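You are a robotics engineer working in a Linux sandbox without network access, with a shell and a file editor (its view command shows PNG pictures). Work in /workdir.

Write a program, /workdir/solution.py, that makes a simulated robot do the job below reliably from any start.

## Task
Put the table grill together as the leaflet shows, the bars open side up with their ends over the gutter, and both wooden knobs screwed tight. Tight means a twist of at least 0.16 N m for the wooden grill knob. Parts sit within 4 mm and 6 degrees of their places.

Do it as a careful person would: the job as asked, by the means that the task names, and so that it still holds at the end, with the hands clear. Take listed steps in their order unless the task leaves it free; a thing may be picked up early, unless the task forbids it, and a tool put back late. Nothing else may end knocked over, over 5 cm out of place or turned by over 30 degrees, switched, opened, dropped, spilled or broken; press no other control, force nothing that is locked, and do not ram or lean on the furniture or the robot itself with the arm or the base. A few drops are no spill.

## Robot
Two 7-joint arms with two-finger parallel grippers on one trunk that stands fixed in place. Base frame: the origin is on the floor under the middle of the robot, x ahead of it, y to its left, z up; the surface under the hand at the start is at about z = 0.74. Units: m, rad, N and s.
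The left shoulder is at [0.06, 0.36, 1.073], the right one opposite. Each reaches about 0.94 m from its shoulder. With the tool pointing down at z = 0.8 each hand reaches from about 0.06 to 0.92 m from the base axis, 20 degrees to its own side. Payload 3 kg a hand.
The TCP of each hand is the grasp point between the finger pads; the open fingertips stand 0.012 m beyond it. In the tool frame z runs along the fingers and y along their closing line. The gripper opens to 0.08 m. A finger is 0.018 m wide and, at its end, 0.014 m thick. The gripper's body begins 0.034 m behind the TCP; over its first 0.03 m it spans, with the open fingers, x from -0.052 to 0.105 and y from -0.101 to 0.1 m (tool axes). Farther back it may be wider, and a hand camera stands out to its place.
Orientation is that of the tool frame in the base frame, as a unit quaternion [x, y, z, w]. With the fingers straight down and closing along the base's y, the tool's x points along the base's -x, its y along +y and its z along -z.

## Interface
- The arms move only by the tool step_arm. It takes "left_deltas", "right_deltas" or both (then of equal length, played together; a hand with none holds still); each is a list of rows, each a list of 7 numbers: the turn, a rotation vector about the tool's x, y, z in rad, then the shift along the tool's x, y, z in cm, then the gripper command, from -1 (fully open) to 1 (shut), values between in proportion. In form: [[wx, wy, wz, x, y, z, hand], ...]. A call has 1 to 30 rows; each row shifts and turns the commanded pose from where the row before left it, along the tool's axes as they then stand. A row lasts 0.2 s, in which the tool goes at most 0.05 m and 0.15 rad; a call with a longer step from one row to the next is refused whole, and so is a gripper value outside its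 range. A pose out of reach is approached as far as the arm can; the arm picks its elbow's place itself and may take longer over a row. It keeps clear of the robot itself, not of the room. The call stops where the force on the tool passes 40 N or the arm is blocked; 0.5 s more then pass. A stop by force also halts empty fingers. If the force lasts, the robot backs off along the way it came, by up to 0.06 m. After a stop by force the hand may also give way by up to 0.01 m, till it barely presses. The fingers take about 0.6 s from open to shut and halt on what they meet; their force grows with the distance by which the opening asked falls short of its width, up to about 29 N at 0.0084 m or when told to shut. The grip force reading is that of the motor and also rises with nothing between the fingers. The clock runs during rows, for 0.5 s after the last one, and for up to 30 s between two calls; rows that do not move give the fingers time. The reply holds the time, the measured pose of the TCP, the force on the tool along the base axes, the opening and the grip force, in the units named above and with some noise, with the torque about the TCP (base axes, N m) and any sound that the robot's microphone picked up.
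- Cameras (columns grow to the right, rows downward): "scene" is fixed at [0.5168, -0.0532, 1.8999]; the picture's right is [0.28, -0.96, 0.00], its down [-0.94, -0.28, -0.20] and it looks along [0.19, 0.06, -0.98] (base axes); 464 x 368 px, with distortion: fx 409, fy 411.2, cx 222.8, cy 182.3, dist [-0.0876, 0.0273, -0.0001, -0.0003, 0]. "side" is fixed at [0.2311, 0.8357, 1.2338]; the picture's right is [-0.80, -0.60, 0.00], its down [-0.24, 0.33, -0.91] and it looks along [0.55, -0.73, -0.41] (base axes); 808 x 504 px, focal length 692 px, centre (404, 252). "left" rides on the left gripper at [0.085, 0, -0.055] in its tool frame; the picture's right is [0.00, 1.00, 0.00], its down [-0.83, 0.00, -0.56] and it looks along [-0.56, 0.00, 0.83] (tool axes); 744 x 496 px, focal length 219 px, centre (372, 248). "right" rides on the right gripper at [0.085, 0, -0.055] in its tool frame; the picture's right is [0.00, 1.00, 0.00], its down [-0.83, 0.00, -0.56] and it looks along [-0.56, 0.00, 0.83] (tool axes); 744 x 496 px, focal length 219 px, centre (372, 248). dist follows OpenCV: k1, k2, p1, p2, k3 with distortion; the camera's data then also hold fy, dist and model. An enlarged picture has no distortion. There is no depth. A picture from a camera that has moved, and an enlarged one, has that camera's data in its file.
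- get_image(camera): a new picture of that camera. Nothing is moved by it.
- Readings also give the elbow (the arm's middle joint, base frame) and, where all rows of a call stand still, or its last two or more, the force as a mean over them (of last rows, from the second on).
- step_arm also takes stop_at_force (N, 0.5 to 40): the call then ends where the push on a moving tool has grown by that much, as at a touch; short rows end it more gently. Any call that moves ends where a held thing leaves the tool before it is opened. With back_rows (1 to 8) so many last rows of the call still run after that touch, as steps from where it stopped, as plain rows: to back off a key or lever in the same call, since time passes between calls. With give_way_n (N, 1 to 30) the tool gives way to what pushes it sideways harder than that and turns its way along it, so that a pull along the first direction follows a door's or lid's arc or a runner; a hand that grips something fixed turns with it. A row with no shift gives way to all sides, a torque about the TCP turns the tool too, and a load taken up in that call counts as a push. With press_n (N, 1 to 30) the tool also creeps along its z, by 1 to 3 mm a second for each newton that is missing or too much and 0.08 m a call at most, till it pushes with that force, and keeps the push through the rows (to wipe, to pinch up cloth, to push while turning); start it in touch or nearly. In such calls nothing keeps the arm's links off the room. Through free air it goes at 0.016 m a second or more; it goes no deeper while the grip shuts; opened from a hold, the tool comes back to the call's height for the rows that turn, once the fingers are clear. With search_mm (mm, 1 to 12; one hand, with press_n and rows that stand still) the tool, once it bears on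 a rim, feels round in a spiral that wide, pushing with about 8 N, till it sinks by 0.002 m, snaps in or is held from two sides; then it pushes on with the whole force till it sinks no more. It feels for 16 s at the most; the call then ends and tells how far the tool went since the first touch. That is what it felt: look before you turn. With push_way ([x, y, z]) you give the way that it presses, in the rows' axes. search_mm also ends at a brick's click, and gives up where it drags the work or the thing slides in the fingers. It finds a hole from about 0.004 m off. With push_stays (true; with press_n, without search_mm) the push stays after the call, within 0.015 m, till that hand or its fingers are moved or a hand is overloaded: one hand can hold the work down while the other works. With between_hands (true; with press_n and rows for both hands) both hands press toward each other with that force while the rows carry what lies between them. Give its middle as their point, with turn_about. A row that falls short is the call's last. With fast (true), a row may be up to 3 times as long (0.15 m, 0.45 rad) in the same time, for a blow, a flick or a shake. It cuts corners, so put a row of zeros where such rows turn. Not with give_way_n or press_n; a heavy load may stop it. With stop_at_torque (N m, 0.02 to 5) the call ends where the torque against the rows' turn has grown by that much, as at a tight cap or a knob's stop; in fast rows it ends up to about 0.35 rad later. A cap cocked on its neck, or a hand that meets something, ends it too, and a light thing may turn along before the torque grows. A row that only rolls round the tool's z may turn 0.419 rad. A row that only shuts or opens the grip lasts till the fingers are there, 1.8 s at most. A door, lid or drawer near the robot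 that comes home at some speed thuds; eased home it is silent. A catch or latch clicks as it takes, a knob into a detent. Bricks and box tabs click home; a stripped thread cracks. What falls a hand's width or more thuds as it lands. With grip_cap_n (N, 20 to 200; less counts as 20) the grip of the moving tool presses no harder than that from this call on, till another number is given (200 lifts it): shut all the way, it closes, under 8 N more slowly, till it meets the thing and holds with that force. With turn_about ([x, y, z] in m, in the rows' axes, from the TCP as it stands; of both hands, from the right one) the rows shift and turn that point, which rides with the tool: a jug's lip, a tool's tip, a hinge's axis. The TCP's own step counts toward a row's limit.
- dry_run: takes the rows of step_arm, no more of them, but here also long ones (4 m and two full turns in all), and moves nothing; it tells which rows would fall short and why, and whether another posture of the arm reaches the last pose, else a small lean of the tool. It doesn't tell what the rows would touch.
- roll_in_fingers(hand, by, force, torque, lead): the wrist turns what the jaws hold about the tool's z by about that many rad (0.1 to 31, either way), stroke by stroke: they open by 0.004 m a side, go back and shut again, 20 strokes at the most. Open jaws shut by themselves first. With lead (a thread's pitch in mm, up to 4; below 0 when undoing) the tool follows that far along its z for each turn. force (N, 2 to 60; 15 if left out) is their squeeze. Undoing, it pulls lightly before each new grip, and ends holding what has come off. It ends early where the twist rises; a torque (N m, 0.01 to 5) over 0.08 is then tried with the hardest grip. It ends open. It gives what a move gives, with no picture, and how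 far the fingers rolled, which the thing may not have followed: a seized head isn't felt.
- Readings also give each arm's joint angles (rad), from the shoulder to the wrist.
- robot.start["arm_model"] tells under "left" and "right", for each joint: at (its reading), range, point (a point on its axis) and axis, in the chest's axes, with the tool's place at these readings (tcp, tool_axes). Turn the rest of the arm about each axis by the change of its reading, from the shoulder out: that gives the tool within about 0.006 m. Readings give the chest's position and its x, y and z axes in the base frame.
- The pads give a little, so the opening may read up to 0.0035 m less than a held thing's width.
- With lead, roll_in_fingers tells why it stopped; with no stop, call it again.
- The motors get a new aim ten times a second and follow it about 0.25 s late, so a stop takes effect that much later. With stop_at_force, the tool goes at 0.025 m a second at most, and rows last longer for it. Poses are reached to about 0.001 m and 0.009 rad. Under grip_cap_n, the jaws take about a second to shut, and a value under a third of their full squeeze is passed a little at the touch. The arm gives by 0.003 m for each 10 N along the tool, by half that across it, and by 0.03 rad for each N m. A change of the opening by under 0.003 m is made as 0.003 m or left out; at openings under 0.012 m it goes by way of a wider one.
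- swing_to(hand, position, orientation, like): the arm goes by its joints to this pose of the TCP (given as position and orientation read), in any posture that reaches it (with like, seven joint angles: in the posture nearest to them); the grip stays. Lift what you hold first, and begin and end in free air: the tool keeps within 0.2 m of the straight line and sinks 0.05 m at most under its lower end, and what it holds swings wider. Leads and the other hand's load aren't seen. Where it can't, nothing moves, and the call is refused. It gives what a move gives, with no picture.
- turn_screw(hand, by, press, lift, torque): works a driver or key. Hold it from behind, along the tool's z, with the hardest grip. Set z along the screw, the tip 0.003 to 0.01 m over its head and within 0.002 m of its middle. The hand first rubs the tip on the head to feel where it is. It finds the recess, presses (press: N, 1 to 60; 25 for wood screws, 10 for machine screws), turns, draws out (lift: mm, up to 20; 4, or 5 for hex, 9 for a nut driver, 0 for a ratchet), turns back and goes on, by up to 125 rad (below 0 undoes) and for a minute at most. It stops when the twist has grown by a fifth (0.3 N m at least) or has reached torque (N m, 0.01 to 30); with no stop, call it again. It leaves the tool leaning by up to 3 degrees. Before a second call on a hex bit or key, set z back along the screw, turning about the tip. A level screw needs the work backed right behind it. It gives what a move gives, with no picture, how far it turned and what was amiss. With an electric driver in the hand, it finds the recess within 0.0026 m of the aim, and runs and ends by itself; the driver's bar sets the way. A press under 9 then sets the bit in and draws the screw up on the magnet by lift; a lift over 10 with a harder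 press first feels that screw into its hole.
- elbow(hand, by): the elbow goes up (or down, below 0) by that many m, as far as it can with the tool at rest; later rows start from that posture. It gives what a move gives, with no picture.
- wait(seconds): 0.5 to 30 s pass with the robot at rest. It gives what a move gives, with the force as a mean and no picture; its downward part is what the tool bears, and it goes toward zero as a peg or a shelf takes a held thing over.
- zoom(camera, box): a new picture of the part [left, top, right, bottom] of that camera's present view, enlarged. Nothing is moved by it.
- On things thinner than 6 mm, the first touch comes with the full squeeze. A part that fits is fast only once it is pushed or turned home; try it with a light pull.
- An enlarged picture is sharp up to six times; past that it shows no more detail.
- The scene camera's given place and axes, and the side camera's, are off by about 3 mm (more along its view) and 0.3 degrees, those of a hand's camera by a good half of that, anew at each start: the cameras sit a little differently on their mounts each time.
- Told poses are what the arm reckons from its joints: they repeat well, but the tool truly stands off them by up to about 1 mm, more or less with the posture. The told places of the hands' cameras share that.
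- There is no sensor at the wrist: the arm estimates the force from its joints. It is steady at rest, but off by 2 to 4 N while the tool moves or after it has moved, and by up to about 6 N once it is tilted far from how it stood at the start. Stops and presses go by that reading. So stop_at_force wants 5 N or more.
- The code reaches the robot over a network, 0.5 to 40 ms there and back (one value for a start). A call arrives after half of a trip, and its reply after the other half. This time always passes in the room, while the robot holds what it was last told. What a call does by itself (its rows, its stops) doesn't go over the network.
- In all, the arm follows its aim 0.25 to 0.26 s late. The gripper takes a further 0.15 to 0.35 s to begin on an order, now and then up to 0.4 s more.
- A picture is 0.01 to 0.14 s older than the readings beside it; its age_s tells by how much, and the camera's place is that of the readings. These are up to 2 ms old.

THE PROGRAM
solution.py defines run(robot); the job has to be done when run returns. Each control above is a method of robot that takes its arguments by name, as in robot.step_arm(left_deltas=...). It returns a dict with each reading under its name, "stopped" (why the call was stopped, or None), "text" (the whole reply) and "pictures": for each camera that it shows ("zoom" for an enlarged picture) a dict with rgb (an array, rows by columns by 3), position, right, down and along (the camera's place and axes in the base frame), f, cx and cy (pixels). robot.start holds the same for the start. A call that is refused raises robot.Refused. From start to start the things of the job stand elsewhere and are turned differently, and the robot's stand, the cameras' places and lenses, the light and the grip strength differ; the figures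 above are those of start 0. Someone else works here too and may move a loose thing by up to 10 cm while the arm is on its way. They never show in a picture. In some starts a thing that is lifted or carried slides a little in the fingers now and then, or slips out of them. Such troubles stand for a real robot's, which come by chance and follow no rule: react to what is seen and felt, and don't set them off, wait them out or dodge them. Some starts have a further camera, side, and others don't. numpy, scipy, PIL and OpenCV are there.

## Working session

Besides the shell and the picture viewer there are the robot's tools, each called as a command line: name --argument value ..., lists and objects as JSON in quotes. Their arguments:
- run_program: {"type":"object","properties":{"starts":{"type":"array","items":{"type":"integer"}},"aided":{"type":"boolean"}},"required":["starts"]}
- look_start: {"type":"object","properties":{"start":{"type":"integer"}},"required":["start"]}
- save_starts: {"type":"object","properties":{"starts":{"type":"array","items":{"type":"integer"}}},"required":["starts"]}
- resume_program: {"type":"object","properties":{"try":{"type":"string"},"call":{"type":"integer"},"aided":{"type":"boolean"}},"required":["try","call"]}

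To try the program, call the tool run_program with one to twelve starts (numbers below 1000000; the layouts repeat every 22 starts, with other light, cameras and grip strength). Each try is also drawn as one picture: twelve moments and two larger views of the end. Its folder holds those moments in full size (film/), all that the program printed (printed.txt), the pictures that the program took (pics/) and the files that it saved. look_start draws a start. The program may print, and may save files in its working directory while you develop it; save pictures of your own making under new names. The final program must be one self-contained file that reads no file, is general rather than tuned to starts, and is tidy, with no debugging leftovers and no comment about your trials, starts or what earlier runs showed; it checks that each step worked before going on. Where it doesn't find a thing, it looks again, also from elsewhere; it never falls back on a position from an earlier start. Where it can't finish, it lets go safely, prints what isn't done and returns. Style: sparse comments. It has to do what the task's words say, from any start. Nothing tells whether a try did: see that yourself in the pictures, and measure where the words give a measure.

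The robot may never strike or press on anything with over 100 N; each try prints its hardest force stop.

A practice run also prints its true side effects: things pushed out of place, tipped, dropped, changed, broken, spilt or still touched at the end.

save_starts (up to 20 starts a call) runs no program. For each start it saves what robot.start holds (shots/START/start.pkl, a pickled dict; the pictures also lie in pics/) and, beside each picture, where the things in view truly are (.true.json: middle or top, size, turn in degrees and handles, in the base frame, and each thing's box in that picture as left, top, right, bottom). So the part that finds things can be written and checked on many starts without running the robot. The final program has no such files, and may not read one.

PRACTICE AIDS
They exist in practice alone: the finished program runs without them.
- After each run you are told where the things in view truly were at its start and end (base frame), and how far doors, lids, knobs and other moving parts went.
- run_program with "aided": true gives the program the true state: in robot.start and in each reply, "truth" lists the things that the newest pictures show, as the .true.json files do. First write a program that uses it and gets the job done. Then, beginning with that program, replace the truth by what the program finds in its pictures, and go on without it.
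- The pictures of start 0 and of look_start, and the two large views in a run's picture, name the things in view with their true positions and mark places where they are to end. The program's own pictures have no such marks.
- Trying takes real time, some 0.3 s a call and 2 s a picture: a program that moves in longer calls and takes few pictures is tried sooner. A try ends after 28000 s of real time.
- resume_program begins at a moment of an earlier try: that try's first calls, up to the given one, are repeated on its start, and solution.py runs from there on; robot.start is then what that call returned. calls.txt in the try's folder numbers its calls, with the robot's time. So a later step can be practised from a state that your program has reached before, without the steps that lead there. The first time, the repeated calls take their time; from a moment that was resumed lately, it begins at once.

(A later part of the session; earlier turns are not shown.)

```bash
cd /workdir; d=$(ls -d runs/* | tail -1); grep -v -E "swung|review|\]    body" $d/log.txt | cut -c1-210 | head -150
```

```text
[6 473s] pads left 0.63 [-2.4  0.2 -1.4]
[9 475s] pads right 0.61 [-0.2 -3.   3.1]
[9 475s] resumed 8
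[30 490s] survey body [631.9  71.  740. ] yaw -90.4 pitch 0.0 roll 0.0 m 0.00 err[-0.6  0.   0. ] 0
[30 490s]   weighed bar [575.8 535.9 755.1] yaw 91.6 pitch 0.5 roll 59.2 m 0.33 err[-5.2 -0.1  7.1] 1 0.48 -> bar [580.4 535.3 754.1] yaw 91.5 pitch 1.0 roll 2.4 m 0.36 err[-0.6 -0.7  6.1] 1 0.51
[30 490s]   weighed bar [815.  461.5 775.6] yaw 1.2 pitch -0.3 roll 58.0 m 0.30 err[-1.  -3.5  5.6] 0 0.44 -> bar [816.2 465.5 771.6] yaw 1.1 pitch -0.3 roll 72.6 m 0.53 err[0.2 0.5 1.6] 0 0.68
[30 490s]   weighed bar [ 725.5 -504.2  763.8] yaw 0.4 pitch 1.2 roll -178.7 m 0.29 err[ 100.5 -470.2  -64.2] 1 0.38 -> bar [ 725.5 -504.2  763.8] yaw 0.4 pitch 1.2 roll -178.7 m 0.29 err[ 100.5 -470.2  -64.2] 
[30 490s]   weighed bar [580.3 535.5 753.5] yaw 91.5 pitch 1.0 roll 3.9 m 0.37 err[-0.7 -0.5  5.5] 1 0.52 -> bar [580.4 535.3 754.1] yaw 91.5 pitch 1.0 roll 2.4 m 0.36 err[-0.6 -0.7  6.1] 1 0.51
[30 490s]   parts (4 2 1 6 2) 
      bar [580.4 535.3 754.1] yaw 91.5 pitch 1.0 roll 2.4 m 0.36 err[-0.6 -0.7  6.1] 1
[30 490s] == fill bar [63.  -6.4 87.4]
[30 490s] plan 2.02 left [814.4 421.4 766.5] [-0.  10.9 13.6] [ 0.  0. -1.]
[35 529s]   seen bar [815.2 420.8 766.2] yaw 0.9 pitch -0.6 roll -0.2 m 0.49 err[ 0.2 -0.2  0.2] 1
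[37 531s]   seen bar [815.3 420.8 766.5] yaw 0.9 pitch -0.6 roll -0.5 m 0.50 err[ 0.3 -0.2  0.5] 1
[40 535s]   down -0.35 [-0.2  0.  -0.3] [0.4 0.3 1.6] 8.00
[41 537s]   shut 2.40 41.60 [ 0.2 -0.7  2. ]
[47 544s]   held bar [624.2   8.  860.7] yaw -0.2 pitch 2.9 roll 0.1 m 0.48 err[0.2 0.  0.7] 3 slid [ 0.5  0.6  0.4 -0.1 -0.6  0.1]
[51 553s]   lowered (0 0) 0.49 [-1.2  0.1  0.5] [ 2.  -1.4  4.5]
[53 553s]   held bar [624.6   7.8 827.7] yaw -0.1 pitch 2.2 roll -2.6 m 0.38 err[ 0.6 -0.2 -0.3] 2 slid [-0.3  0.1  0.1  2.5  0.1 -0.2]
[53 553s]   before -0.67
[57 557s]   left bar [624.6   7.6 827.5] yaw -0.2 pitch 2.4 roll -3.4 m 0.47 err[ 0.6 -0.4 -0.5] 2 miss (0.92 1.66) [-0.9 -0.3 -0.2]
[57 557s] == fill bar [21.  -6.4 87.4]
[57 557s] plan 1.91 left [815.8 382.8 766.1] [-0.  10.9 13.6] [ 0.  0. -1.]
[60 563s]   seen bar [815.9 382.8 766. ] yaw 0.9 pitch -0.4 roll -0.2 m 0.48 err[ 0.9 -0.2  0. ] 0
[62 564s]   seen bar [815.9 382.9 766.4] yaw 1.0 pitch -0.3 roll -0.5 m 0.50 err[ 0.9 -0.1  0.4] 0
[64 568s]   down -0.09 [ 0.5  0.1 -0.1] [-0.7 -1.2  2.3] 8.80
[65 569s]   shut 2.40 42.00 [-0.7 -1.9  2.7]
[71 576s]   held bar [625.1  50.9 863.2] yaw -0.4 pitch 2.5 roll 1.8 m 0.47 err[ 0.1 -0.1  0.2] 3 slid [ 0.5  0.7 -0.4 -1.7 -0.4 -0. ]
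[73 583s]   lowered (0 0) 1.36 [-0.9 -1.   1.4] [ 0.3 -0.6  4.1]
[75 583s]   held bar [625.3  49.6 828.4] yaw -0.1 pitch 2.4 roll -1.9 m 0.42 err[0.3 0.6 0.4] 2 slid [-0.2  0.2 -0.   1.8  0.1 -0.1]
[75 583s]   before -0.37
[79 586s]   left bar [624.7  49.9 827.5] yaw 0.0 pitch 2.3 roll -3.3 m 0.42 err[ 0.7 -0.1 -0.5] 2 miss (1.10 1.68) [-1.1 -0.1  0.1]
[79 586s] == fill bar [-21.   -6.4  87.4]
[79 586s] plan 3.44 left [812.5 535.5 766.2] [-0.  10.9 13.6] [ 0.  0. -1.]
[82 593s]   seen bar [813.3 534.7 765.7] yaw 0.9 pitch -0.2 roll 0.0 m 0.53 err[ 0.3 -0.3 -0.3] 0
[84 594s]   seen bar [813.4 534.7 766.2] yaw 0.9 pitch -0.3 roll -0.2 m 0.53 err[ 0.4 -0.3  0.2] 0
[86 598s]   down -0.24 [ 0.   0.  -0.2] [ 1.1 -0.3  1.8] 8.80
[87 599s]   shut 2.40 42.40 [ 1.7 -1.1  2.1]
[93 607s]   held bar [626.1  93.3 864.1] yaw -0.1 pitch 2.5 roll 1.1 m 0.48 err[0.1 0.3 0.1] 2 slid [ 0.2  0.7 -0.7 -1.4 -0.3 -0.2]
[97 616s]    ! step_arm stopped in row 23 (left hand): the force on the tool changed by as much as was asked | 
[97 616s]   lowered (0 0) 1.81 [-1.3 -0.3  1.8] [ 1.5 -1.1  3. ]
[99 616s]   held bar [625.2  92.6 828.6] yaw -0.3 pitch 2.1 roll -0.5 m 0.43 err[0.2 0.6 0.6] 2 slid [-0.2  0.2 -0.2  0.7  0.2 -0. ]
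[99 616s]   before -0.41
[103 620s]   left bar [625.6  91.9 827.6] yaw -0.0 pitch 2.2 roll -0.6 m 0.43 err[ 0.6 -0.1 -0.4] 2 miss (0.66 0.49) [-0.6 -0.2  0.3]
[103 620s] == fill bar [-63.   -6.4  87.4]
[103 620s] plan 3.69 left [580.4 535.3 754.1] [-0.  10.9 13.6] [ 0.  0. -1.]
[106 626s]   seen bar [580.7 534.8 750.7] yaw -88.3 pitch -1.8 roll -1.4 m 0.46 err[-0.3 -1.2  2.7] 2
[108 627s]   seen bar [580.7 535.2 748.7] yaw -88.3 pitch -0.4 roll -0.7 m 0.55 err[-0.3 -0.8  0.7] 0
[110 631s]   down 0.08 [-0.2  0.1  0.1] [ 1.2 -0.6  4.1] 8.80
[111 632s]   shut 2.40 42.30 [ 1.4 -0.7  4.5]
[117 639s]   held bar [628.3 134.7 860.1] yaw 0.1 pitch 2.8 roll 0.6 m 0.45 err[ 0.3 -0.3  0.1] 3 slid [-0.1  0.5 -0.  -0.5 -0.3 -0. ]
[119 646s]   lowered (0 0) 0.93 [-0.8 -0.9  0.9] [-1.1 -0.7  4. ]
[121 646s]   held bar [625.9 133.1 828.2] yaw -0.2 pitch 2.2 roll -0.6 m 0.41 err[-0.1  0.1  0.2] 2 slid [-0.1  0.1 -0.   0.4  0.2 -0.1]
[121 646s]   before -0.14
[125 649s]   left bar [625.5 133.5 828. ] yaw -0.1 pitch 2.2 roll -1.0 m 0.40 err[ 0.5  0.5 -0. ] 2 miss (1.61 0.60) [-1.2 -0.5  1. ]
[125 649s] == fill bar [-105.    -6.4   87.4]
[125 649s] plan 19.60 left [816.9 465.2 771.2] [-39.1   8.    2.5] [ 0.3 -0.9 -0.2]
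[128 656s]   seen bar [817.1 465.2 770.7] yaw 1.0 pitch -0.2 roll 71.7 m 0.51 err[0.1 0.2 0.7] 0
[130 657s]   seen bar [817.6 465.1 770.4] yaw 1.0 pitch 0.0 roll 71.8 m 0.47 err[0.6 0.1 0.4] 0
[132 661s]   down -0.77 [ 0.1  0.5 -0.8] [-1.8 -1.2  1.8] 24.40
[133 662s]   shut 7.80 41.90 [-1.6 -1.7  2.9]
[133 662s] !!!!!!!! TROUBLE the fingers did not get round the bar
[161 688s] survey body [632.   70.8 740.2] yaw -90.4 pitch 0.1 roll 0.1 m 0.38 err[-0.5 -0.2  0.2] 0
[161 688s]   weighed bar [816.8 463.5 768.5] yaw 0.9 pitch -0.1 roll 54.3 m 0.46 err[ 0.8  1.5 -1.5] 0 0.61 -> bar [816.8 463.4 768.5] yaw 0.9 pitch -0.1 roll 53.9 m 0.46 err[ 0.8  1.4 -1.5] 0 0.60
[161 688s]   parts (4 2 1 6 2)
[161 688s] == fill bar [-105.    -6.4   87.4]
[161 688s] plan 7.90 left [816.8 463.4 768.5] [-0.  13.1  7.3] [ 0.  -0.7 -0.7]
[166 721s]   seen bar [816.8 462.5 770. ] yaw 1.0 pitch -0.2 roll 52.5 m 0.50 err[0.8 0.5 0. ] 0
[168 722s]   seen bar [816.7 462.4 770. ] yaw 1.0 pitch -0.2 roll 52.4 m 0.53 err[0.7 0.4 0. ] 0
[170 726s]   down -1.15 [ 0.  -0.  -1.2] [0.3 0.6 2.9] 12.80
[171 728s]   shut 5.50 41.80 [0.4 1.6 2.7]
[171 728s] !!!!!!!! TROUBLE the fingers did not get round the bar
[199 754s] survey body [631.9  70.6 740.3] yaw -90.4 pitch 0.1 roll 0.0 m 0.39 err[-0.6 -0.4  0.3] 0
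[199 754s]   parts (4 2 1 6 2)
[199 754s] == fill bar [-105.    -6.4   87.4]
[199 754s] plan 6.37 left [816.2 459.  765.2] [ 0.  10.9 13.6] [-0.  0. -1.]
[204 772s]   seen bar [816.9 458.1 765.8] yaw -179.0 pitch 0.6 roll -0.2 m 0.47 err[ 0.9  0.1 -0.2] 1
[206 773s]   seen bar [816.8 458.3 765.6] yaw -179.0 pitch 0.4 roll -0.4 m 0.49 err[ 0.8  0.3 -0.4] 0
[208 777s]   down -0.04 [ 0.2  0.  -0. ] [ 0.1 -0.3  2.9] 8.90
[209 778s]   shut 2.20 42.10 [0.7 0.  4.6]
[216 789s]   held bar [625.  177.3 861.6] yaw -0.4 pitch 2.3 roll 2.5 m 0.47 err[-1.   0.3  0.6] 2 slid [-0.1 -0.8 -0.7  2.3 -0.5  0.1]
[219 797s]   lowered (0 0) 1.02 [ 1.5 -0.3  1.1] [ 0.5 -1.3  3.7]
[221 797s]   held bar [627.3 176.1 828. ] yaw -0.2 pitch 2.3 roll -1.7 m 0.46 err[-0.7  0.1 -0. ] 2 slid [ 0.1  0.2  0.5 -1.5  0.  -0.1]
[221 797s]   before -0.34
[225 800s]   left bar [627.3 175.9 827.9] yaw -0.2 pitch 2.5 roll -2.2 m 0.49 err[-0.7  0.9 -0.1] 2 miss (1.11 1.13) [ 1.  -0.3  0.2]
[225 800s] == fill knob [173.   0.  88.]
[225 800s] plan 11.69 left [652.9 341.1 767. ] [-20.1   0.    0.8] [ 0.3  0.  -1. ]
[229 812s]   seen knob [654.  340.1 766.5] yaw -30.0 pitch 0.4 roll 2.5 m 0.52 err[ 1.  -0.9 -0.5] 90
[231 813s]   seen knob [654.  340.  766.8] yaw -29.9 pitch 0.2 roll 2.7 m 0.55 err[ 1.  -1.  -0.2] 90
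[234 819s]   down -0.31 [-0.1  0.5 -0.3] [-1.1 -1.7  2.7] 29.20
[235 820s]   shut 23.60 41.70 [-1.1 -1.3  2.7]
[236 821s] meeting 2.56 [ 660.  -250.   912.7] ((left [ 0.4 -0.3 -0.8] [-0.1  0.9 -0.4] (64.02 8.18 -27.94)) (right [-0.2  1.  -0.2] [-0.4  0.1  0.9] (121.72 67.46 -18.10)))
[243 836s]   held knob [ 660.3 -249.3  913.7] yaw -78.7 pitch 9.8 roll 22.5 m 0.45 err[-0.7 -0.3  0.7] 62 slid [ 0.6  0.  -1.5 -1.8 -0.1  0.7]
[247 842s]   in -0.21 [-0.2  0.1  0. ] [ 2.5  0.7 -0.9] [-2.  -2.6  1.5] 30.80
[258 858s]   held knob [ 631.4 -101.6  861.8] yaw -171.1 pitch 89.5 roll -159.6 m 0.51 err[-0.6  0.4  0.8] 1 slid [-0.9  0.1 -0.5  0.1 -0.4  0. ]
[261 866s]    ! step_arm stopped in row 20 (right hand): the force on the tool changed by as much as was asked | 
[261 866s]   lowered (0 0) 7.49 [-0.3  0.1  7.5] [0.7 1.4 1. ]
[263 866s]   held knob [ 629.5 -102.5  836.7] yaw 97.9 pitch 88.9 roll -68.7 m 0.52 err[-1.5  0.5  0.7] 1 slid [-0.3  0.2 -0.1  0.7  0.1  0. ]
[263 866s]   before 0
[267 870s]   left knob [ 629.5 -102.8  836.3] yaw 140.2 pitch 89.4 roll -110.6 m 0.56 err[-1.5  0.2  0.3] 1 miss (7.61 0.55) [ 7.6 -0.1 -0.2]
[270 872s]   seen knob [ 629.2 -102.7  836.3] yaw 95.9 pitch 89.8 roll -66.1 m 0.65 err[-1.8  0.3  0.3] 0
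[272 874s]   seen knob [ 629.2 -102.8  836.8] yaw 112.8 pitch 89.8 roll -82.2 m 0.64 err[-1.8  0.2  0.8] 0
[275 879s]   down -0.30 [-0.3  0.1 -0.3] [ 2.8 -0.7 -1. ] 45.70
[276 881s]   shut 30.70 42.10 [ 2.7 -1.1 -1.7]
[278 949s]    ! roll_in_fingers  | fingers rolled: 18.151 / strokes: 7
[278 949s]   rolled [ 0.5  0.3 -3.4] [1.4 0.3 1.8] 47.60
[279 1018s]    ! roll_in_fingers  | fingers rolled: 15.708 / strokes: 6
[279 1018s]   rolled [ 0.5  0.9 -5.9] [ 1.4  0.4 -0.7] 47.60
[280 1055s]    ! roll_in_fingers the twist at the wrist rose to the torque asked for | fingers rolled: 3.63 / strokes: 4
[280 1055s]   rolled [ 0.6 -0.3 -6.5] [0.  0.3 0.7] 47.00
[285 1058s]   left knob [ 630.1 -103.3  829. ] yaw 126.2 pitch 89.6 roll 143.3 m 0.54 err[ 0.1 -0.3  1. ] 0 miss (0.50 0.29) [ 0.4  0.  -0.4]
[285 1058s] == fill knob [-173.    0.   88.]
[285 1058s] plan 5.29 left [655.5 528.4 767.1] [12.  0.  2.] [-0.6  0.  -0.8]
[291 1071s]   seen knob [655.5 528.3 766.4] yaw 154.3 pitch 0.4 roll -0.3 m 0.53 err[-0.5  0.3 -0.6] 90
[293 1073s]   seen knob [655.5 528.2 766.4] yaw 154.3 pitch 0.5 roll -0.6 m 0.55 err[-0.5  0.2 -0.6] 90
[295 1078s]   down 0.31 [-0.3 -0.4  0.3] [-2.5 -2.5  0.8] 39.60
[296 1078s]   shut 30.70 42.10 [-1.6 -3.2  0.7]
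[304 1096s]   held knob [632.5 243.2 861.7] yaw -123.5 pitch 89.8 roll 33.4 m 0.59 err[-0.5  0.2  0.7] 0 slid [ 0.8 -0.1 -0.6 -0.4  0.3  0.1]
[306 1102s]    ! step_arm stopped in row 19 (left hand): the force on the tool changed by as much as was asked | 
[306 1102s]   lowered (0 0) 8.07 [0.5 0.8 8.1] [-1.4 -1.8 -2.9]
[308 1102s]   held knob [633.4 243.1 836.4] yaw -49.6 pitch 89.9 roll -40.9 m 0.51 err[-0.6  0.1  0.4] 0 slid [ 0.5 -0.  -0.1 -0.1  0.2  0. ]
[308 1102s]   before 0
[312 1106s]   left knob [633.2 242.7 836.3] yaw 118.7 pitch 89.8 roll 150.6 m 0.53 err[-0.8 -0.3  0.3] 0 miss (7.81 0.23) [ 7.8 -0.1  0.5]
[315 1113s]   seen knob [634.  242.9 835.7] yaw -143.7 pitch 89.6 roll 128.6 m 0.64 err[ 0.  -0.1 -0.3] 0
[317 1114s]   seen knob [633.8 243.1 836.2] yaw -147.0 pitch 89.7 roll 132.1 m 0.64 err[-0.2  0.1  0.2] 0
[319 1119s]   down -0.59 [-0.1 -0.5 -0.6] [1. 0. 3.] 45.70
[320 1120s]   shut 30.60 42.30 [2.7 3.  2.3]
[322 1190s]    ! roll_in_fingers  | fingers rolled: 19.548 / strokes: 7
[322 1190s]   rolled [ 0.4  1.4 -4.4] [ 0.3 -0.4  1.8] 47.80
[323 1257s]    ! roll_in_fingers  | fingers rolled: 15.708 / strokes: 6
[323 1257s]   rolled [ 0.8  0.9 -7. ] [-0.6  0.7  1.7] 47.60
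[324 1283s]    ! roll_in_fingers the twist at the wrist rose to the torque asked for | fingers rolled: 1.937 / strokes: 3
[324 1283s]   rolled [ 0.3  0.8 -7.2] [ 0.8 -0.1 -0.5] 47.80
[329 1286s]   left knob [633.  243.2 828.9] yaw 39.8 pitch 89.6 roll -130.4 m 0.56 err[-1.   0.2  0.9] 0 miss (0.72 0.43) [0.6 0.1 0.3]
[353 1306s] survey body [631.5  70.7 740. ] yaw -90.6 pitch 0.0 roll 0.0 m 0.36 err[-1.  1.  0.] 0
[353 1306s]   parts (4 2 1 6 2)
```

resume_program --try "018_start12" --call 359 --aided true

```text
start 12: the program ran to its end; ended at 1364 s after 343 calls; force stops 0; side effects: none; picture: runs/021_start12/film.png
truly, at the start (base frame, m): table grill body middle [0.738, 0.041, 0.781], turned -1.0 degrees; grill bar middle [0.796, 0.442, 0.766], turned -102.0 degrees; grill bar middle [0.788, 0.404, 0.766], turned -102.0 degrees; grill bar middle [0.78, 0.367, 0.766], turned -102.0 degrees; grill bar middle [0.772, 0.33, 0.766], turned -102.0 degrees; grill bar middle [0.764, 0.293, 0.766], turned -102.0 degrees; grill bar middle [0.756, 0.256, 0.766], turned -102.0 degrees; notched bearer middle [0.726, -0.257, 0.766], turned 0.0 degrees; notched bearer middle [0.726, -0.294, 0.766], turned 0.0 degrees; grease gutter middle [0.727, -0.342, 0.762], turned 0.0 degrees; fire brick middle [0.655, -0.396, 0.763], turned -90.0 degrees; fire brick middle [0.655, -0.46, 0.763], turned -90.0 degrees; fire brick middle [0.799, -0.396, 0.763], turned -90.0 degrees; fire brick middle [0.799, -0.46, 0.763], turned -90.0 degrees; wooden grill knob middle [0.581, 0.439, 0.76], turned 108.0 degrees; wooden grill knob middle [0.608, 0.18, 0.756], turned 92.0 degrees
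truly, at the end (base frame, m): table grill body middle [0.644, -0.063, 0.781], turned -90.0 degrees; grill bar middle [0.656, -0.002, 0.828], turned -90.0 degrees; grill bar middle [0.655, 0.04, 0.828], turned -90.0 degrees; grill bar middle [0.672, -0.043, 0.829], turned 90.0 degrees; grill bar middle [0.674, -0.085, 0.829], turned 90.0 degrees; grill bar middle [0.675, -0.127, 0.829], turned 90.0 degrees; grill bar middle [0.677, -0.17, 0.829], turned -90.0 degrees; notched bearer middle [0.589, -0.064, 0.811], turned 90.0 degrees; notched bearer middle [0.732, -0.065, 0.817], turned 90.0 degrees; grease gutter middle [0.558, -0.064, 0.797], turned 90.0 degrees; fire brick middle [0.661, -0.159, 0.772], turned -90.0 degrees; fire brick middle [0.661, -0.033, 0.772], turned -90.0 degrees; fire brick middle [0.661, 0.03, 0.772], turned -90.0 degrees; fire brick middle [0.66, -0.095, 0.772], turned -90.0 degrees; wooden grill knob middle [0.66, -0.236, 0.828], turned 37.0 degrees; wooden grill knob middle [0.661, 0.11, 0.828], turned 50.0 degrees
no gutter can be taken
stopped in row 5 (left hand): the held thing left the tool; the commanded pose is now the measured one
```

```bash
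cd /workdir; d=$(ls -d runs/* | tail -1); grep -v -E "swung|review|\]    body" $d/log.txt | cut -c1-210 | sed '/fill knob/,$d' | head -100
```

```text
[6 556s] pads left 0.66 [-1.3  1.2 -2.8]
[9 559s] pads right 0.65 [-0.8  2.2  2.2]
[9 559s] resumed 10
[29 574s] survey body [660.8 -63.8 739.4] yaw -90.1 pitch 0.0 roll 0.0 m 0.00 err[-0.7 -0.8 -0.6] 0
[29 574s]   weighed gutter [964.  240.  772.1] yaw 92.3 pitch 0.3 roll 85.3 m 0.28 err[407.  306.  -31.9] 2 0.43 -> gutter [970.9 242.2 754.9] yaw 92.2 pitch 0.2 roll 149.6 m 0.27 err[413.9 308.2 -49.1] 2 0.42
[29 574s]   parts (4 2 1 6 2) 
      gutter [970.9 242.2 754.9] yaw 92.2 pitch 0.2 roll 149.6 m 0.27 err[413.9 308.2 -49.1] 2
[29 574s] == fill gutter [   0.  -103.5   57. ]
[29 574s] shove inf inf None
[29 574s] !!!!!!!! TROUBLE no gutter can be taken
[57 629s] survey body [660.7 -64.  739.5] yaw -90.1 pitch 0.1 roll -0.1 m 0.38 err[-0.8 -1.  -0.5] 0
[57 629s]   weighed gutter [971.2 241.8 754.3] yaw 92.1 pitch 0.3 roll 148.7 m 0.25 err[414.2 307.8 -49.7] 2 0.40 -> gutter [967.8 239.2 756.5] yaw 92.2 pitch 0.3 roll -24.6 m 0.18 err[410.8 305.2 -47.5] 2 0.33
[57 629s]   weighed gutter [ 758.6 -595.8  766.1] yaw 0.4 pitch 0.6 roll 90.5 m 0.18 err[ 201.6 -529.8  -37.9] 90 0.30 -> gutter [ 758.1 -602.5  766.4] yaw 0.1 pitch 0.2 roll -48.8 m 0.08 err[ 201.1 -536.5  -37
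[57 629s]   weighed gutter [560.4 -63.  815.4] yaw -89.8 pitch 2.3 roll 72.6 m 0.26 err[ 3.4  3.  11.4] 2 0.41 -> gutter [556.9 -66.7 802.7] yaw -89.8 pitch 2.5 roll -1.5 m 0.49 err[-0.1 -0.7 -1.3] 2 0.64
[57 629s]   parts (4 2 1 6 2)
[57 629s] == fill gutter [   0.  -103.5   57. ]
[57 629s] plan 9.04 right [556.9 -66.7 802.7] [45.1 13.5 10.8] [-0.3  0.  -1. ]
[62 669s]   seen gutter [557.7 -67.1 801.8] yaw 90.4 pitch -2.3 roll 2.3 m 0.39 err[ 0.7 -1.1 -2.2] 2
[64 671s]   seen gutter [557.7 -66.7 802.3] yaw 90.3 pitch -2.7 roll 2.5 m 0.43 err[ 0.7 -0.7 -1.7] 3
[67 676s]   down 0.15 [ 0.1 -1.1  0.2] [-1.1  0.4 -0.7] 11.70
[68 677s]   shut 2.90 30.20 [0.5 0.7 0.4]
[74 680s]   held gutter [557.  -63.2 831.6] yaw 89.5 pitch -0.6 roll 1.1 m 0.53 err[-0.  -0.2 -0.4] 1 slid [-0.6  0.3 -0.9 -0.9 -0.2 -0.2]
[77 688s]   lowered (0 0) 0.32 [0.1 0.1 0.3] [-1.   2.  -1.8]
[79 688s]   held gutter [558.  -62.8 797.5] yaw 89.8 pitch -0.3 roll -0.4 m 0.57 err[0.  1.2 0.5] 0 slid [-0.5  0.3 -0.8  0.6  0.2  0.4]
[79 688s]   before -0.91
[83 692s]   left gutter [558.9 -63.4 795.9] yaw 90.1 pitch 0.1 roll 0.5 m 0.51 err[ 0.9  0.6 -1.1] 0 miss (1.14 0.38) [ 0.6  0.9 -0.3]
[83 692s] == fill bar [-63.   -6.4  87.4]
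[83 692s] plan 2.61 left [796.2 442.4 764.4] [-0.  10.9 13.6] [ 0.  0. -1.]
[89 703s]   seen bar [796.5 441.2 765.2] yaw -12.3 pitch -0.2 roll 0.3 m 0.48 err[ 0.5  0.2 -0.8] 0
[91 704s]   seen bar [796.7 441.  765.9] yaw -12.3 pitch -0.3 roll 0.0 m 0.53 err[ 0.7  0.  -0.1] 0
[94 709s]   down -0.16 [ 0.1  0.2 -0.2] [-0.3 -0.4  2.6] 8.60
[95 710s]   shut 2.60 29.90 [-0.3 -1.3  1.9]
[98 713s]    ! step_arm stopped in row 5 (left hand): the held thing left the tool | 
[98 713s] !!!!!!!! TROUBLE stopped in row 5 (left hand): the held thing left the tool; the commanded pose is now the measured one
[125 737s] survey body [660.6 -63.9 739.6] yaw -90.1 pitch 0.1 roll -0.1 m 0.40 err[-0.9 -0.9 -0.4] 0
[125 737s]   parts (4 2 1 6 2)
[125 737s] == fill bar [-63.   -6.4  87.4]
[125 737s] plan 2.57 left [799.4 441.7 764.2] [-0.  10.9 13.6] [ 0.  0. -1.]
[130 753s]   seen bar [799.6 440.8 765.2] yaw -12.2 pitch -0.2 roll 0.1 m 0.51 err[ 0.6 -0.2 -0.8] 0
[132 755s]   seen bar [799.9 440.4 766.3] yaw -12.3 pitch -0.7 roll -0.1 m 0.55 err[ 0.9 -0.6  0.3] 1
[135 759s]   down 0.19 [0.2 0.4 0.2] [ 0.4 -0.5  2. ] 8.10
[136 760s]   shut 2.60 30.10 [-0.1 -0.4  1.3]
[142 768s]   held bar [652.3   0.6 862. ] yaw -0.2 pitch 2.9 roll 0.2 m 0.48 err[ 0.3 -0.4  0. ] 3 slid [ 0.2  0.3  0.1 -0.7 -0.6 -0.3]
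[144 775s]   lowered (0 0) 1.10 [ 1.2 -1.3  1.1] [-1.5 -0.2  4.9]
[146 775s]   held bar [656.4  -1.8 827.3] yaw 0.0 pitch 2.3 roll -3.1 m 0.41 err[ 0.4 -0.8 -0.7] 2 slid [-0.1 -0.2  0.4  3.2  0.2  0.2]
[146 775s]   before 0.71
[150 778s]   left bar [655.7  -1.6 826.9] yaw -0.1 pitch 2.3 roll -3.5 m 0.48 err[-0.3 -0.6 -1.1] 2 miss (1.79 1.76) [ 1.  -1.5 -0.2]
[150 778s] == fill bar [-105.    -6.4   87.4]
[150 778s] plan 2.37 left [788.7 404.  766.2] [-0.  10.9 13.6] [ 0.  0. -1.]
[153 784s]   seen bar [788.6 403.9 765.6] yaw -12.4 pitch -0.3 roll 0.0 m 0.49 err[ 0.6 -0.1 -0.4] 0
[155 785s]   seen bar [788.8 404.  766.5] yaw -12.4 pitch -0.7 roll -0.1 m 0.59 err[0.8 0.  0.5] 1
[158 790s]   down -0.75 [ 0.3  0.1 -0.8] [-1.3  0.1  1.2] 7.00
[159 791s]   shut 2.60 30.20 [-1.  -0.7  1.9]
[165 797s]   held bar [654.6  43.  862.8] yaw -0.2 pitch 3.3 roll 1.0 m 0.49 err[ 0.6 -0.   0.8] 3 slid [-0.2  0.6  0.2 -1.  -1.  -0.3]
[167 804s]    ! step_arm stopped in row 23 (left hand): the force on the tool changed by as much as was asked | 
[167 804s]   lowered (0 0) 4.12 [ 0.2 -1.2  4.1] [0.5 0.  3.4]
[169 804s]   held bar [655.6  40.1 827.4] yaw -0.1 pitch 2.1 roll -2.5 m 0.48 err[ 0.6 -0.9 -0.6] 2 slid [ 0.1 -0.4  3.9  2.6  0.3  0.1]
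[169 804s]   before 0.07
[173 808s]   left bar [655.1  40.4 827.4] yaw -0.1 pitch 2.2 roll -2.8 m 0.51 err[ 0.1 -0.6 -0.6] 2 miss (1.38 1.46) [ 0.4 -1.3  0. ]
```

```bash
cd /workdir; ls; ls src dev; wc -l src/*; cat runs/021_start12/log.txt | tail -120
```

```text
dev
out
pics
runs
shots
solution.py
src
start0
dev:
build.py
core.py
e1.py
e2.py
e3.py
ed.py
fit_body.py
fit_body2.py
fit_gut.py
fit_pad.py
fit_parts.py
fitgeo.py
geo0.py
m.jpg
mont.py
o1.txt
off.py
off2.py
pk.py
probe_lib.py
room.png
stat.py
summ.py
summ2.py
sv.py
t.py
t1.py
t2.py
t_find.py
t_plan.py
t_resc.py
t_station.py
tail_resume.py
tri.py

src:
00_head.py
05_dev.py
10_shapes.py
20_vision.py
30_robot.py
40_bench.py
50_plan.py
60_job.py
    85 src/00_head.py
    63 src/05_dev.py
   216 src/10_shapes.py
   370 src/20_vision.py
   263 src/30_robot.py
   179 src/40_bench.py
   417 src/50_plan.py
   495 src/60_job.py
  2088 total
[126 749s]    swung right (0.42 0.16) [ -43.   -51.4   19.5  170.8   52.    61.9 -101.6]
[130 753s]   seen bar [799.6 440.8 765.2] yaw -12.2 pitch -0.2 roll 0.1 m 0.51 err[ 0.6 -0.2 -0.8] 0
[132 755s]   seen bar [799.9 440.4 766.3] yaw -12.3 pitch -0.7 roll -0.1 m 0.55 err[ 0.9 -0.6  0.3] 1
[135 759s]   down 0.19 [0.2 0.4 0.2] [ 0.4 -0.5  2. ] 8.10
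[136 760s]   shut 2.60 30.10 [-0.1 -0.4  1.3]
[142 768s]    body [660.8 -63.3 739.7] yaw -90.0 pitch 0.0 roll -0.1 m 0.36 err[-0.7 -0.3 -0.3] 0
[142 768s]   held bar [652.3   0.6 862. ] yaw -0.2 pitch 2.9 roll 0.2 m 0.48 err[ 0.3 -0.4  0. ] 3 slid [ 0.2  0.3  0.1 -0.7 -0.6 -0.3]
[144 775s]   lowered (0 0) 1.10 [ 1.2 -1.3  1.1] [-1.5 -0.2  4.9]
[146 775s]    body [661.1 -63.3 739.5] yaw -90.1 pitch -0.0 roll -0.1 m 0.34 err[-0.4 -0.3 -0.5] 0
[146 775s]   held bar [656.4  -1.8 827.3] yaw 0.0 pitch 2.3 roll -3.1 m 0.41 err[ 0.4 -0.8 -0.7] 2 slid [-0.1 -0.2  0.4  3.2  0.2  0.2]
[146 775s]   before 0.71
[150 778s]    body [660.9 -63.1 739.6] yaw -90.0 pitch -0.0 roll -0.1 m 0.34 err[-0.6 -0.1 -0.4] 0
[150 778s]   left bar [655.7  -1.6 826.9] yaw -0.1 pitch 2.3 roll -3.5 m 0.48 err[-0.3 -0.6 -1.1] 2 miss (1.79 1.76) [ 1.  -1.5 -0.2]
[150 778s] == fill bar [-105.    -6.4   87.4]
[150 778s] plan 2.37 left [788.7 404.  766.2] [-0.  10.9 13.6] [ 0.  0. -1.]
[153 784s]   seen bar [788.6 403.9 765.6] yaw -12.4 pitch -0.3 roll 0.0 m 0.49 err[ 0.6 -0.1 -0.4] 0
[155 785s]   seen bar [788.8 404.  766.5] yaw -12.4 pitch -0.7 roll -0.1 m 0.59 err[0.8 0.  0.5] 1
[158 790s]   down -0.75 [ 0.3  0.1 -0.8] [-1.3  0.1  1.2] 7.00
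[159 791s]   shut 2.60 30.20 [-1.  -0.7  1.9]
[165 797s]    body [661.1 -63.3 739.5] yaw -90.1 pitch -0.0 roll -0.1 m 0.37 err[-0.4 -0.3 -0.5] 0
[165 797s]   held bar [654.6  43.  862.8] yaw -0.2 pitch 3.3 roll 1.0 m 0.49 err[ 0.6 -0.   0.8] 3 slid [-0.2  0.6  0.2 -1.  -1.  -0.3]
[167 804s]    ! step_arm stopped in row 23 (left hand): the force on the tool changed by as much as was asked | 
[167 804s]   lowered (0 0) 4.12 [ 0.2 -1.2  4.1] [0.5 0.  3.4]
[169 804s]    body [661.1 -63.4 739.6] yaw -90.1 pitch -0.1 roll -0.1 m 0.34 err[-0.4 -0.4 -0.4] 0
[169 804s]   held bar [655.6  40.1 827.4] yaw -0.1 pitch 2.1 roll -2.5 m 0.48 err[ 0.6 -0.9 -0.6] 2 slid [ 0.1 -0.4  3.9  2.6  0.3  0.1]
[169 804s]   before 0.07
[173 808s]    body [660.8 -63.1 739.8] yaw -90.0 pitch -0.1 roll -0.1 m 0.33 err[-0.7 -0.1 -0.2] 0
[173 808s]   left bar [655.1  40.4 827.4] yaw -0.1 pitch 2.2 roll -2.8 m 0.51 err[ 0.1 -0.6 -0.6] 2 miss (1.38 1.46) [ 0.4 -1.3  0. ]
[173 808s] == fill knob [173.   0.  88.]
[173 808s] plan 11.98 left [579.8 439.7 760. ] [-20.1   0.    0.8] [ 0.3 -0.  -1. ]
[176 816s]   seen knob [580.8 439.2 759.6] yaw 172.0 pitch -10.0 roll -5.1 m 0.65 err[-0.2  0.2 -0.4] 115
[178 817s]   seen knob [580.8 439.1 759.9] yaw 172.0 pitch -9.9 roll -5.7 m 0.61 err[-0.2  0.1 -0.1] 115
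[180 822s]    ! step_arm stopped in row 13 (left hand): the force on the tool changed by as much as was asked | 
[180 822s]   down 2.60 [-0.  -0.1  2.6] [-1.1  0.2  2. ] 38.20
[181 823s]   shut 22.60 29.20 [-0.8 -0.2  1.8]
[182 824s] meeting 2.78 [660.  250.  930.1] ((left [-0.2 -1.  -0.2] [-0.4 -0.1  0.9] (116.69 -67.74 18.74)) (right [ 0.4  0.3 -0.8] [-0.1 -0.9 -0.4] (54.99 -8.02 27.55)))
[186 838s]    swung right (0.26 0.16) [ 11.1  26.7  36.7 106.9 -43.3  23.8  -3.2]
[189 840s]   held knob [659.5 249.  931.7] yaw -135.2 pitch 53.1 roll 35.5 m 0.63 err[0.5 0.  0.7] 37 slid [ 0.5  0.   0.3 -0.1 -5.7 -0. ]
[193 846s]   in 0.29 [-0.5 -0.1 -0.3] [-1.5 -2.8 -0.3] [-0.8  2.5  1.5] 31.20
[197 855s]    swung left (0.81 0.25) [ -42.8  -51.1   19.2  170.8   51.9   61.7 -101.7]
[203 861s]    body [660.8 -63.6 739.8] yaw -90.0 pitch -0.0 roll -0.1 m 0.40 err[-0.7 -0.6 -0.2] 0
[203 861s]   held knob [ 661.9 -236.3  860.5] yaw -162.6 pitch 89.2 roll 177.8 m 0.58 err[-0.1 -0.3  0.5] 1 slid [ 0.2  0.  -0.4  0.2 -0.5 -0. ]
[207 869s]    ! step_arm stopped in row 20 (right hand): the force on the tool changed by as much as was asked | 
[207 869s]   lowered (0 0) 8.13 [-0.3  0.1  8.1] [-0.8  0.3  0.2]
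[209 869s]    body [660.6 -63.4 739.7] yaw -90.1 pitch 0.0 roll -0.1 m 0.46 err[-0.9 -0.4 -0.3] 0
[209 869s]   held knob [ 660.5 -236.4  835.8] yaw 70.7 pitch 89.2 roll -56.0 m 0.56 err[-0.5 -0.4 -0.2] 1 slid [-0.2  0.1 -0.1  0.7  0.5  0. ]
[209 869s]   before 0
[213 872s]    body [660.5 -63.8 739.8] yaw -90.2 pitch 0.1 roll -0.1 m 0.46 err[-1.  -0.8 -0.2] 0
[213 872s]   left knob [ 660.3 -236.6  835.5] yaw 82.7 pitch 89.2 roll -68.0 m 0.60 err[-0.7 -0.6 -0.5] 1 miss (7.58 0.71) [7.6 0.1 0. ]
[216 875s]   seen knob [ 659.9 -237.1  835.9] yaw 103.7 pitch 89.7 roll -88.9 m 0.62 err[-1.1 -1.1 -0.1] 0
[218 877s]   seen knob [ 660.  -237.1  836.1] yaw 105.9 pitch 89.7 roll -92.8 m 0.60 err[-1.  -1.1  0.1] 0
[220 881s]   down 0.26 [ 0.5 -0.2  0.2] [ 0.2 -1.4  0.3] 46.00
[221 883s]   shut 31.20 30.00 [ 0.2 -1.2  0.4]
[223 949s]    ! roll_in_fingers  | fingers rolled: 17.977 / strokes: 7
[223 949s]   rolled [ 0.1  0.2 -1.6] [-0.8  0.8 -1.3] 48.40
[224 1013s]    ! roll_in_fingers  | fingers rolled: 15.708 / strokes: 6
[224 1013s]   rolled [ 0.1 -0.1 -3.2] [ 0.3 -0.5 -0.8] 48.90
[225 1049s]    ! roll_in_fingers the twist at the wrist rose to the torque asked for | fingers rolled: 3.648 / strokes: 4
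[225 1049s]   rolled [ 0.  -0.3 -3.3] [-0.7  0.3  0.8] 47.80
[230 1052s]    body [660.8 -63.9 739.6] yaw -90.2 pitch 0.1 roll -0.1 m 0.41 err[-0.7 -0.9 -0.4] 0
[230 1052s]   left knob [ 660.3 -236.9  828.2] yaw 94.9 pitch 89.5 roll 175.0 m 0.55 err[ 0.3 -0.9  0.2] 0 miss (0.40 0.45) [ 0.4 -0.1 -0.1]
[230 1052s] == fill knob [-173.    0.   88.]
[230 1052s] plan 23.85 left [607.  180.  755.5] [-0. -0.  2.] [ 0.  0. -1.]
[232 1060s]    swung right (0.30 0.06) [ -42.9  -51.5   19.5  170.8   51.9   61.8 -101.4]
[234 1063s]    swung left (0.69 0.29) [ 16.4   9.2   1.6 115.8   1.   56.6 -71.2]
[236 1065s]   seen knob [607.5 179.9 756.2] yaw -178.5 pitch 0.8 roll 0.3 m 0.61 err[-0.5 -0.1  0.2] 91
[238 1067s]   seen knob [607.6 179.9 756.4] yaw -178.5 pitch 0.5 roll -0.1 m 0.62 err[-0.4 -0.1  0.4] 90
[240 1071s]   down 0.69 [0.3 0.5 0.7] [0.4 0.  2.6] 65.50
[241 1073s]   shut 51.70 29.80 [0.4 0.  2.5]
[242 1074s] meeting 5.43 [660.  250.  968.8] ((left [ 0. -1.  0.] [0.5 0.  0.9] (163.26 -81.97 68.08)) (right [0. 1. 0.] [-0.9  0.   0.5] (59.18 114.64 13.68)))
[247 1092s]    swung right (0.62 0.18) [ 31.9  30.5  -3.  106.6 113.3  71.6 -20.6]
[250 1094s]   held knob [660.6 249.4 969.3] yaw -0.3 pitch -30.3 roll -90.4 m 0.66 err[-0.4  0.4  0.3] 165 slid [-0.1 -0.  -0.1 -0.2  0.1 -0.2]
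[255 1100s]   in 0.57 [ 0.5 -0.5 -0.3] [-1.5 -3.3  0.5] [-0.7  2.7  1.9] 23.70
[259 1110s]    swung left (0.35 0.06) [ -42.7  -51.5   19.3  170.9   51.8   61.6 -101.3]
[260 1110s] meeting 2.56 [660.  250.  909.6] ((right [ 0.3  0.2 -0.9] [-0.2 -0.9 -0.3] (40.48 -5.24 25.06)) (left [-0.2 -0.9 -0.3] [-0.3 -0.2  0.9] (122.53 -61.54 25.64)))
[261 1110s]    dry right hand would fall short: row 9, 10, 11, 12, 13, 14, 15, 16, 17 (row 9: the arm is stretched; short by 0.003 m and 0.087 rad; another posture of the arm reaches the last pose) [ 38.9  52.2  -1.7  74.2 115.3  60.5 -12. ]
[263 1116s]    swung right (0.63 0.23) [ 21.5  25.8  26.  102.8 -25.2  32.2 -12. ]
[265 1122s]    swung left (0.44 0.18) [-33.6  40.1  23.4  86.1  46.4  95.3  38.8]
[268 1124s]   held knob [659.4 250.7 910.3] yaw 76.7 pitch 18.4 roll -14.6 m 0.58 err[-0.6 -0.3  0.3] 103 slid [-0.1 -0.  -1.1 -0.1  0.  -0. ]
[271 1130s]   in 0.07 [ 0.1  0.3 -0.9] [0.4 2.1 1.5] [-1.6 -0.2 -0.9] 30.90
[275 1137s]    swung right (0.99 0.24) [ -42.9  -51.4   19.5  170.7   51.8   61.9 -101.2]
[282 1146s]    body [660.6 -63.9 739.7] yaw -90.2 pitch -0.1 roll -0.1 m 0.40 err[-0.9 -0.9 -0.3] 0
[282 1146s]   held knob [662.7 109.  862.3] yaw 60.2 pitch 89.5 roll -75.4 m 0.59 err[-0.3  0.   0.3] 0 slid [-0.7 -0.2 -0.6  0.4 -0.2 -0. ]
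[286 1148s]    body [660.9 -63.9 739.7] yaw -90.2 pitch -0.1 roll -0.1 m 0.38 err[-0.6 -0.9 -0.3] 0
[286 1148s]   held knob [661.7 109.  861.5] yaw 88.6 pitch 89.8 roll -119.0 m 0.57 err[-0.3 -1.   0.5] 0 slid [-0.  -0.   0.   0.   0.1 -0. ]
[288 1154s]    ! step_arm stopped in row 21 (left hand): the force on the tool changed by as much as was asked | 
[288 1154s]   lowered (0 0) 7.78 [-0.3  0.1  7.8] [-0.6  0.1  3.5]
[290 1154s]    body [660.6 -63.8 739.6] yaw -90.2 pitch -0.1 roll -0.1 m 0.41 err[-0.9 -0.8 -0.4] 0
[290 1154s]   held knob [661.4 109.  836.1] yaw -118.9 pitch 89.6 roll 88.5 m 0.57 err[ 0.4 -1.   0.1] 0 slid [-0.2 -0.1 -0.  -0.3 -0.2 -0. ]
[290 1154s]   before 0
[294 1158s]    body [661.  -63.6 739.5] yaw -90.2 pitch -0.2 roll -0.1 m 0.45 err[-0.5 -0.6 -0.5] 0
[294 1158s]   left knob [661.8 109.  835.7] yaw -109.1 pitch 89.6 roll 79.0 m 0.63 err[ 0.8 -1.  -0.3] 0 miss (7.69 0.31) [ 7.7  0.1 -0. ]
[297 1160s]   seen knob [661.6 109.3 835.8] yaw -107.5 pitch 89.7 roll 77.6 m 0.64 err[ 0.6 -0.7 -0.2] 0
[299 1162s]   seen knob [661.3 109.4 836.2] yaw -120.2 pitch 89.8 roll 89.2 m 0.66 err[ 0.3 -0.6  0.2] 0
[301 1166s]   down -0.14 [-0.1  0.3 -0.1] [-0.6  0.4  1.2] 46.00
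[302 1168s]   shut 30.90 30.00 [-0.6  0.3  1.1]
[304 1235s]    ! roll_in_fingers  | fingers rolled: 19.373 / strokes: 7
[304 1235s]   rolled [-0.5  0.1 -1.9] [ 0.1 -0.2  2.3] 48.10
[305 1298s]    ! roll_in_fingers  | fingers rolled: 15.708 / strokes: 6
[305 1298s]   rolled [-0.7  0.2 -3.6] [-1.4  0.6  1.4] 48.60
[306 1324s]    ! roll_in_fingers the twist at the wrist rose to the torque asked for | fingers rolled: 2.356 / strokes: 3
[306 1324s]   rolled [-0.8 -0.1 -3.3] [1. 0. 1.] 47.60
[311 1327s]    body [661.1 -64.  739.5] yaw -90.2 pitch -0.2 roll -0.0 m 0.39 err[-0.4 -1.  -0.5] 0
[311 1327s]   left knob [661.3 108.8 828. ] yaw -115.6 pitch 89.7 roll 25.4 m 0.57 err[ 0.3 -1.2  0. ] 0 miss (0.43 0.20) [-0.  -0.4  0.1]
[313 1332s]    swung left (0.42 0.22) [ -42.8  -51.5   19.3  170.9   52.    61.8 -101.7]
[323 1336s]    swung left (0.37 0.26) [ 4.8 32.5 -0.9 77.7  1.2 82.   3.7]
[326 1341s]    swung right (0.68 0.26) [ 1.9 32.1 -1.5 78.2  0.8 81.8  0.5]
[334 1347s] survey body [660.4 -63.7 739.5] yaw -90.3 pitch -0.1 roll -0.1 m 0.36 err[-1.1 -0.7 -0.5] 0
[334 1347s]   review bar [653.7 -43.6 827.3] yaw -0.2 pitch 2.2 roll 1.7 m 0.22 err[-18.3  -0.6  -1.7] 2 (1.05 0.80) 0.22
[334 1347s]   review bar [654.2 -85.9 826.8] yaw -0.2 pitch 2.2 roll -0.3 m 0.23 err[-19.8  -0.9  -2.2] 2 (1.11 0.23) 0.23
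[334 1347s]   review bar [ 653.5 -127.5  826.9] yaw -0.3 pitch 2.1 roll 0.9 m 0.25 err[-21.5  -0.5  -2.1] 2 (0.80 0.47) 0.25
[334 1347s]   review bar [ 652.8 -169.3  826.4] yaw -0.2 pitch 2.3 roll 3.1 m 0.24 err[-24.2   0.7  -2.6] 2 (1.06 1.50) 0.23
[334 1347s]   review gutter [557.7 -63.9 796.4] yaw 89.7 pitch 0.3 roll 0.4 m 0.45 err[-0.3  0.1 -0.6] 0 (0.93 0.38) 0.45
[334 1347s]   review bar [655.5  -1.9 827. ] yaw -0.2 pitch 2.1 roll -1.4 m 0.51 err[-0.5  0.1 -1. ] 2 (1.61 0.77) 0.51
[334 1347s]   review bar [654.9  39.9 827.1] yaw -0.2 pitch 2.2 roll -1.3 m 0.52 err[-0.1 -0.1 -0.9] 2 (1.34 0.74) 0.53
[334 1347s]   review knob [ 659.8 -237.   827.9] yaw 109.5 pitch 89.4 roll 160.5 m 0.57 err[-0.2 -1.  -0.1] 1 (0.71 0.75) 0.55
[334 1347s]   review knob [661.3 109.4 827.9] yaw -107.9 pitch 89.4 roll 17.7 m 0.61 err[ 0.3 -0.6 -0.1] 1 (0.34 0.54) 0.61
[334 1347s]   parts (4 2 1 6 2)
[335 1358s]    swung right (0.61 0.29) [ -42.8  -51.3   19.4  170.8   52.1   61.6 -101.5]
[337 1363s]    swung left (0.24 0.06) [ -42.8  -51.5   19.4  170.9   51.9   61.7 -101.5]
```

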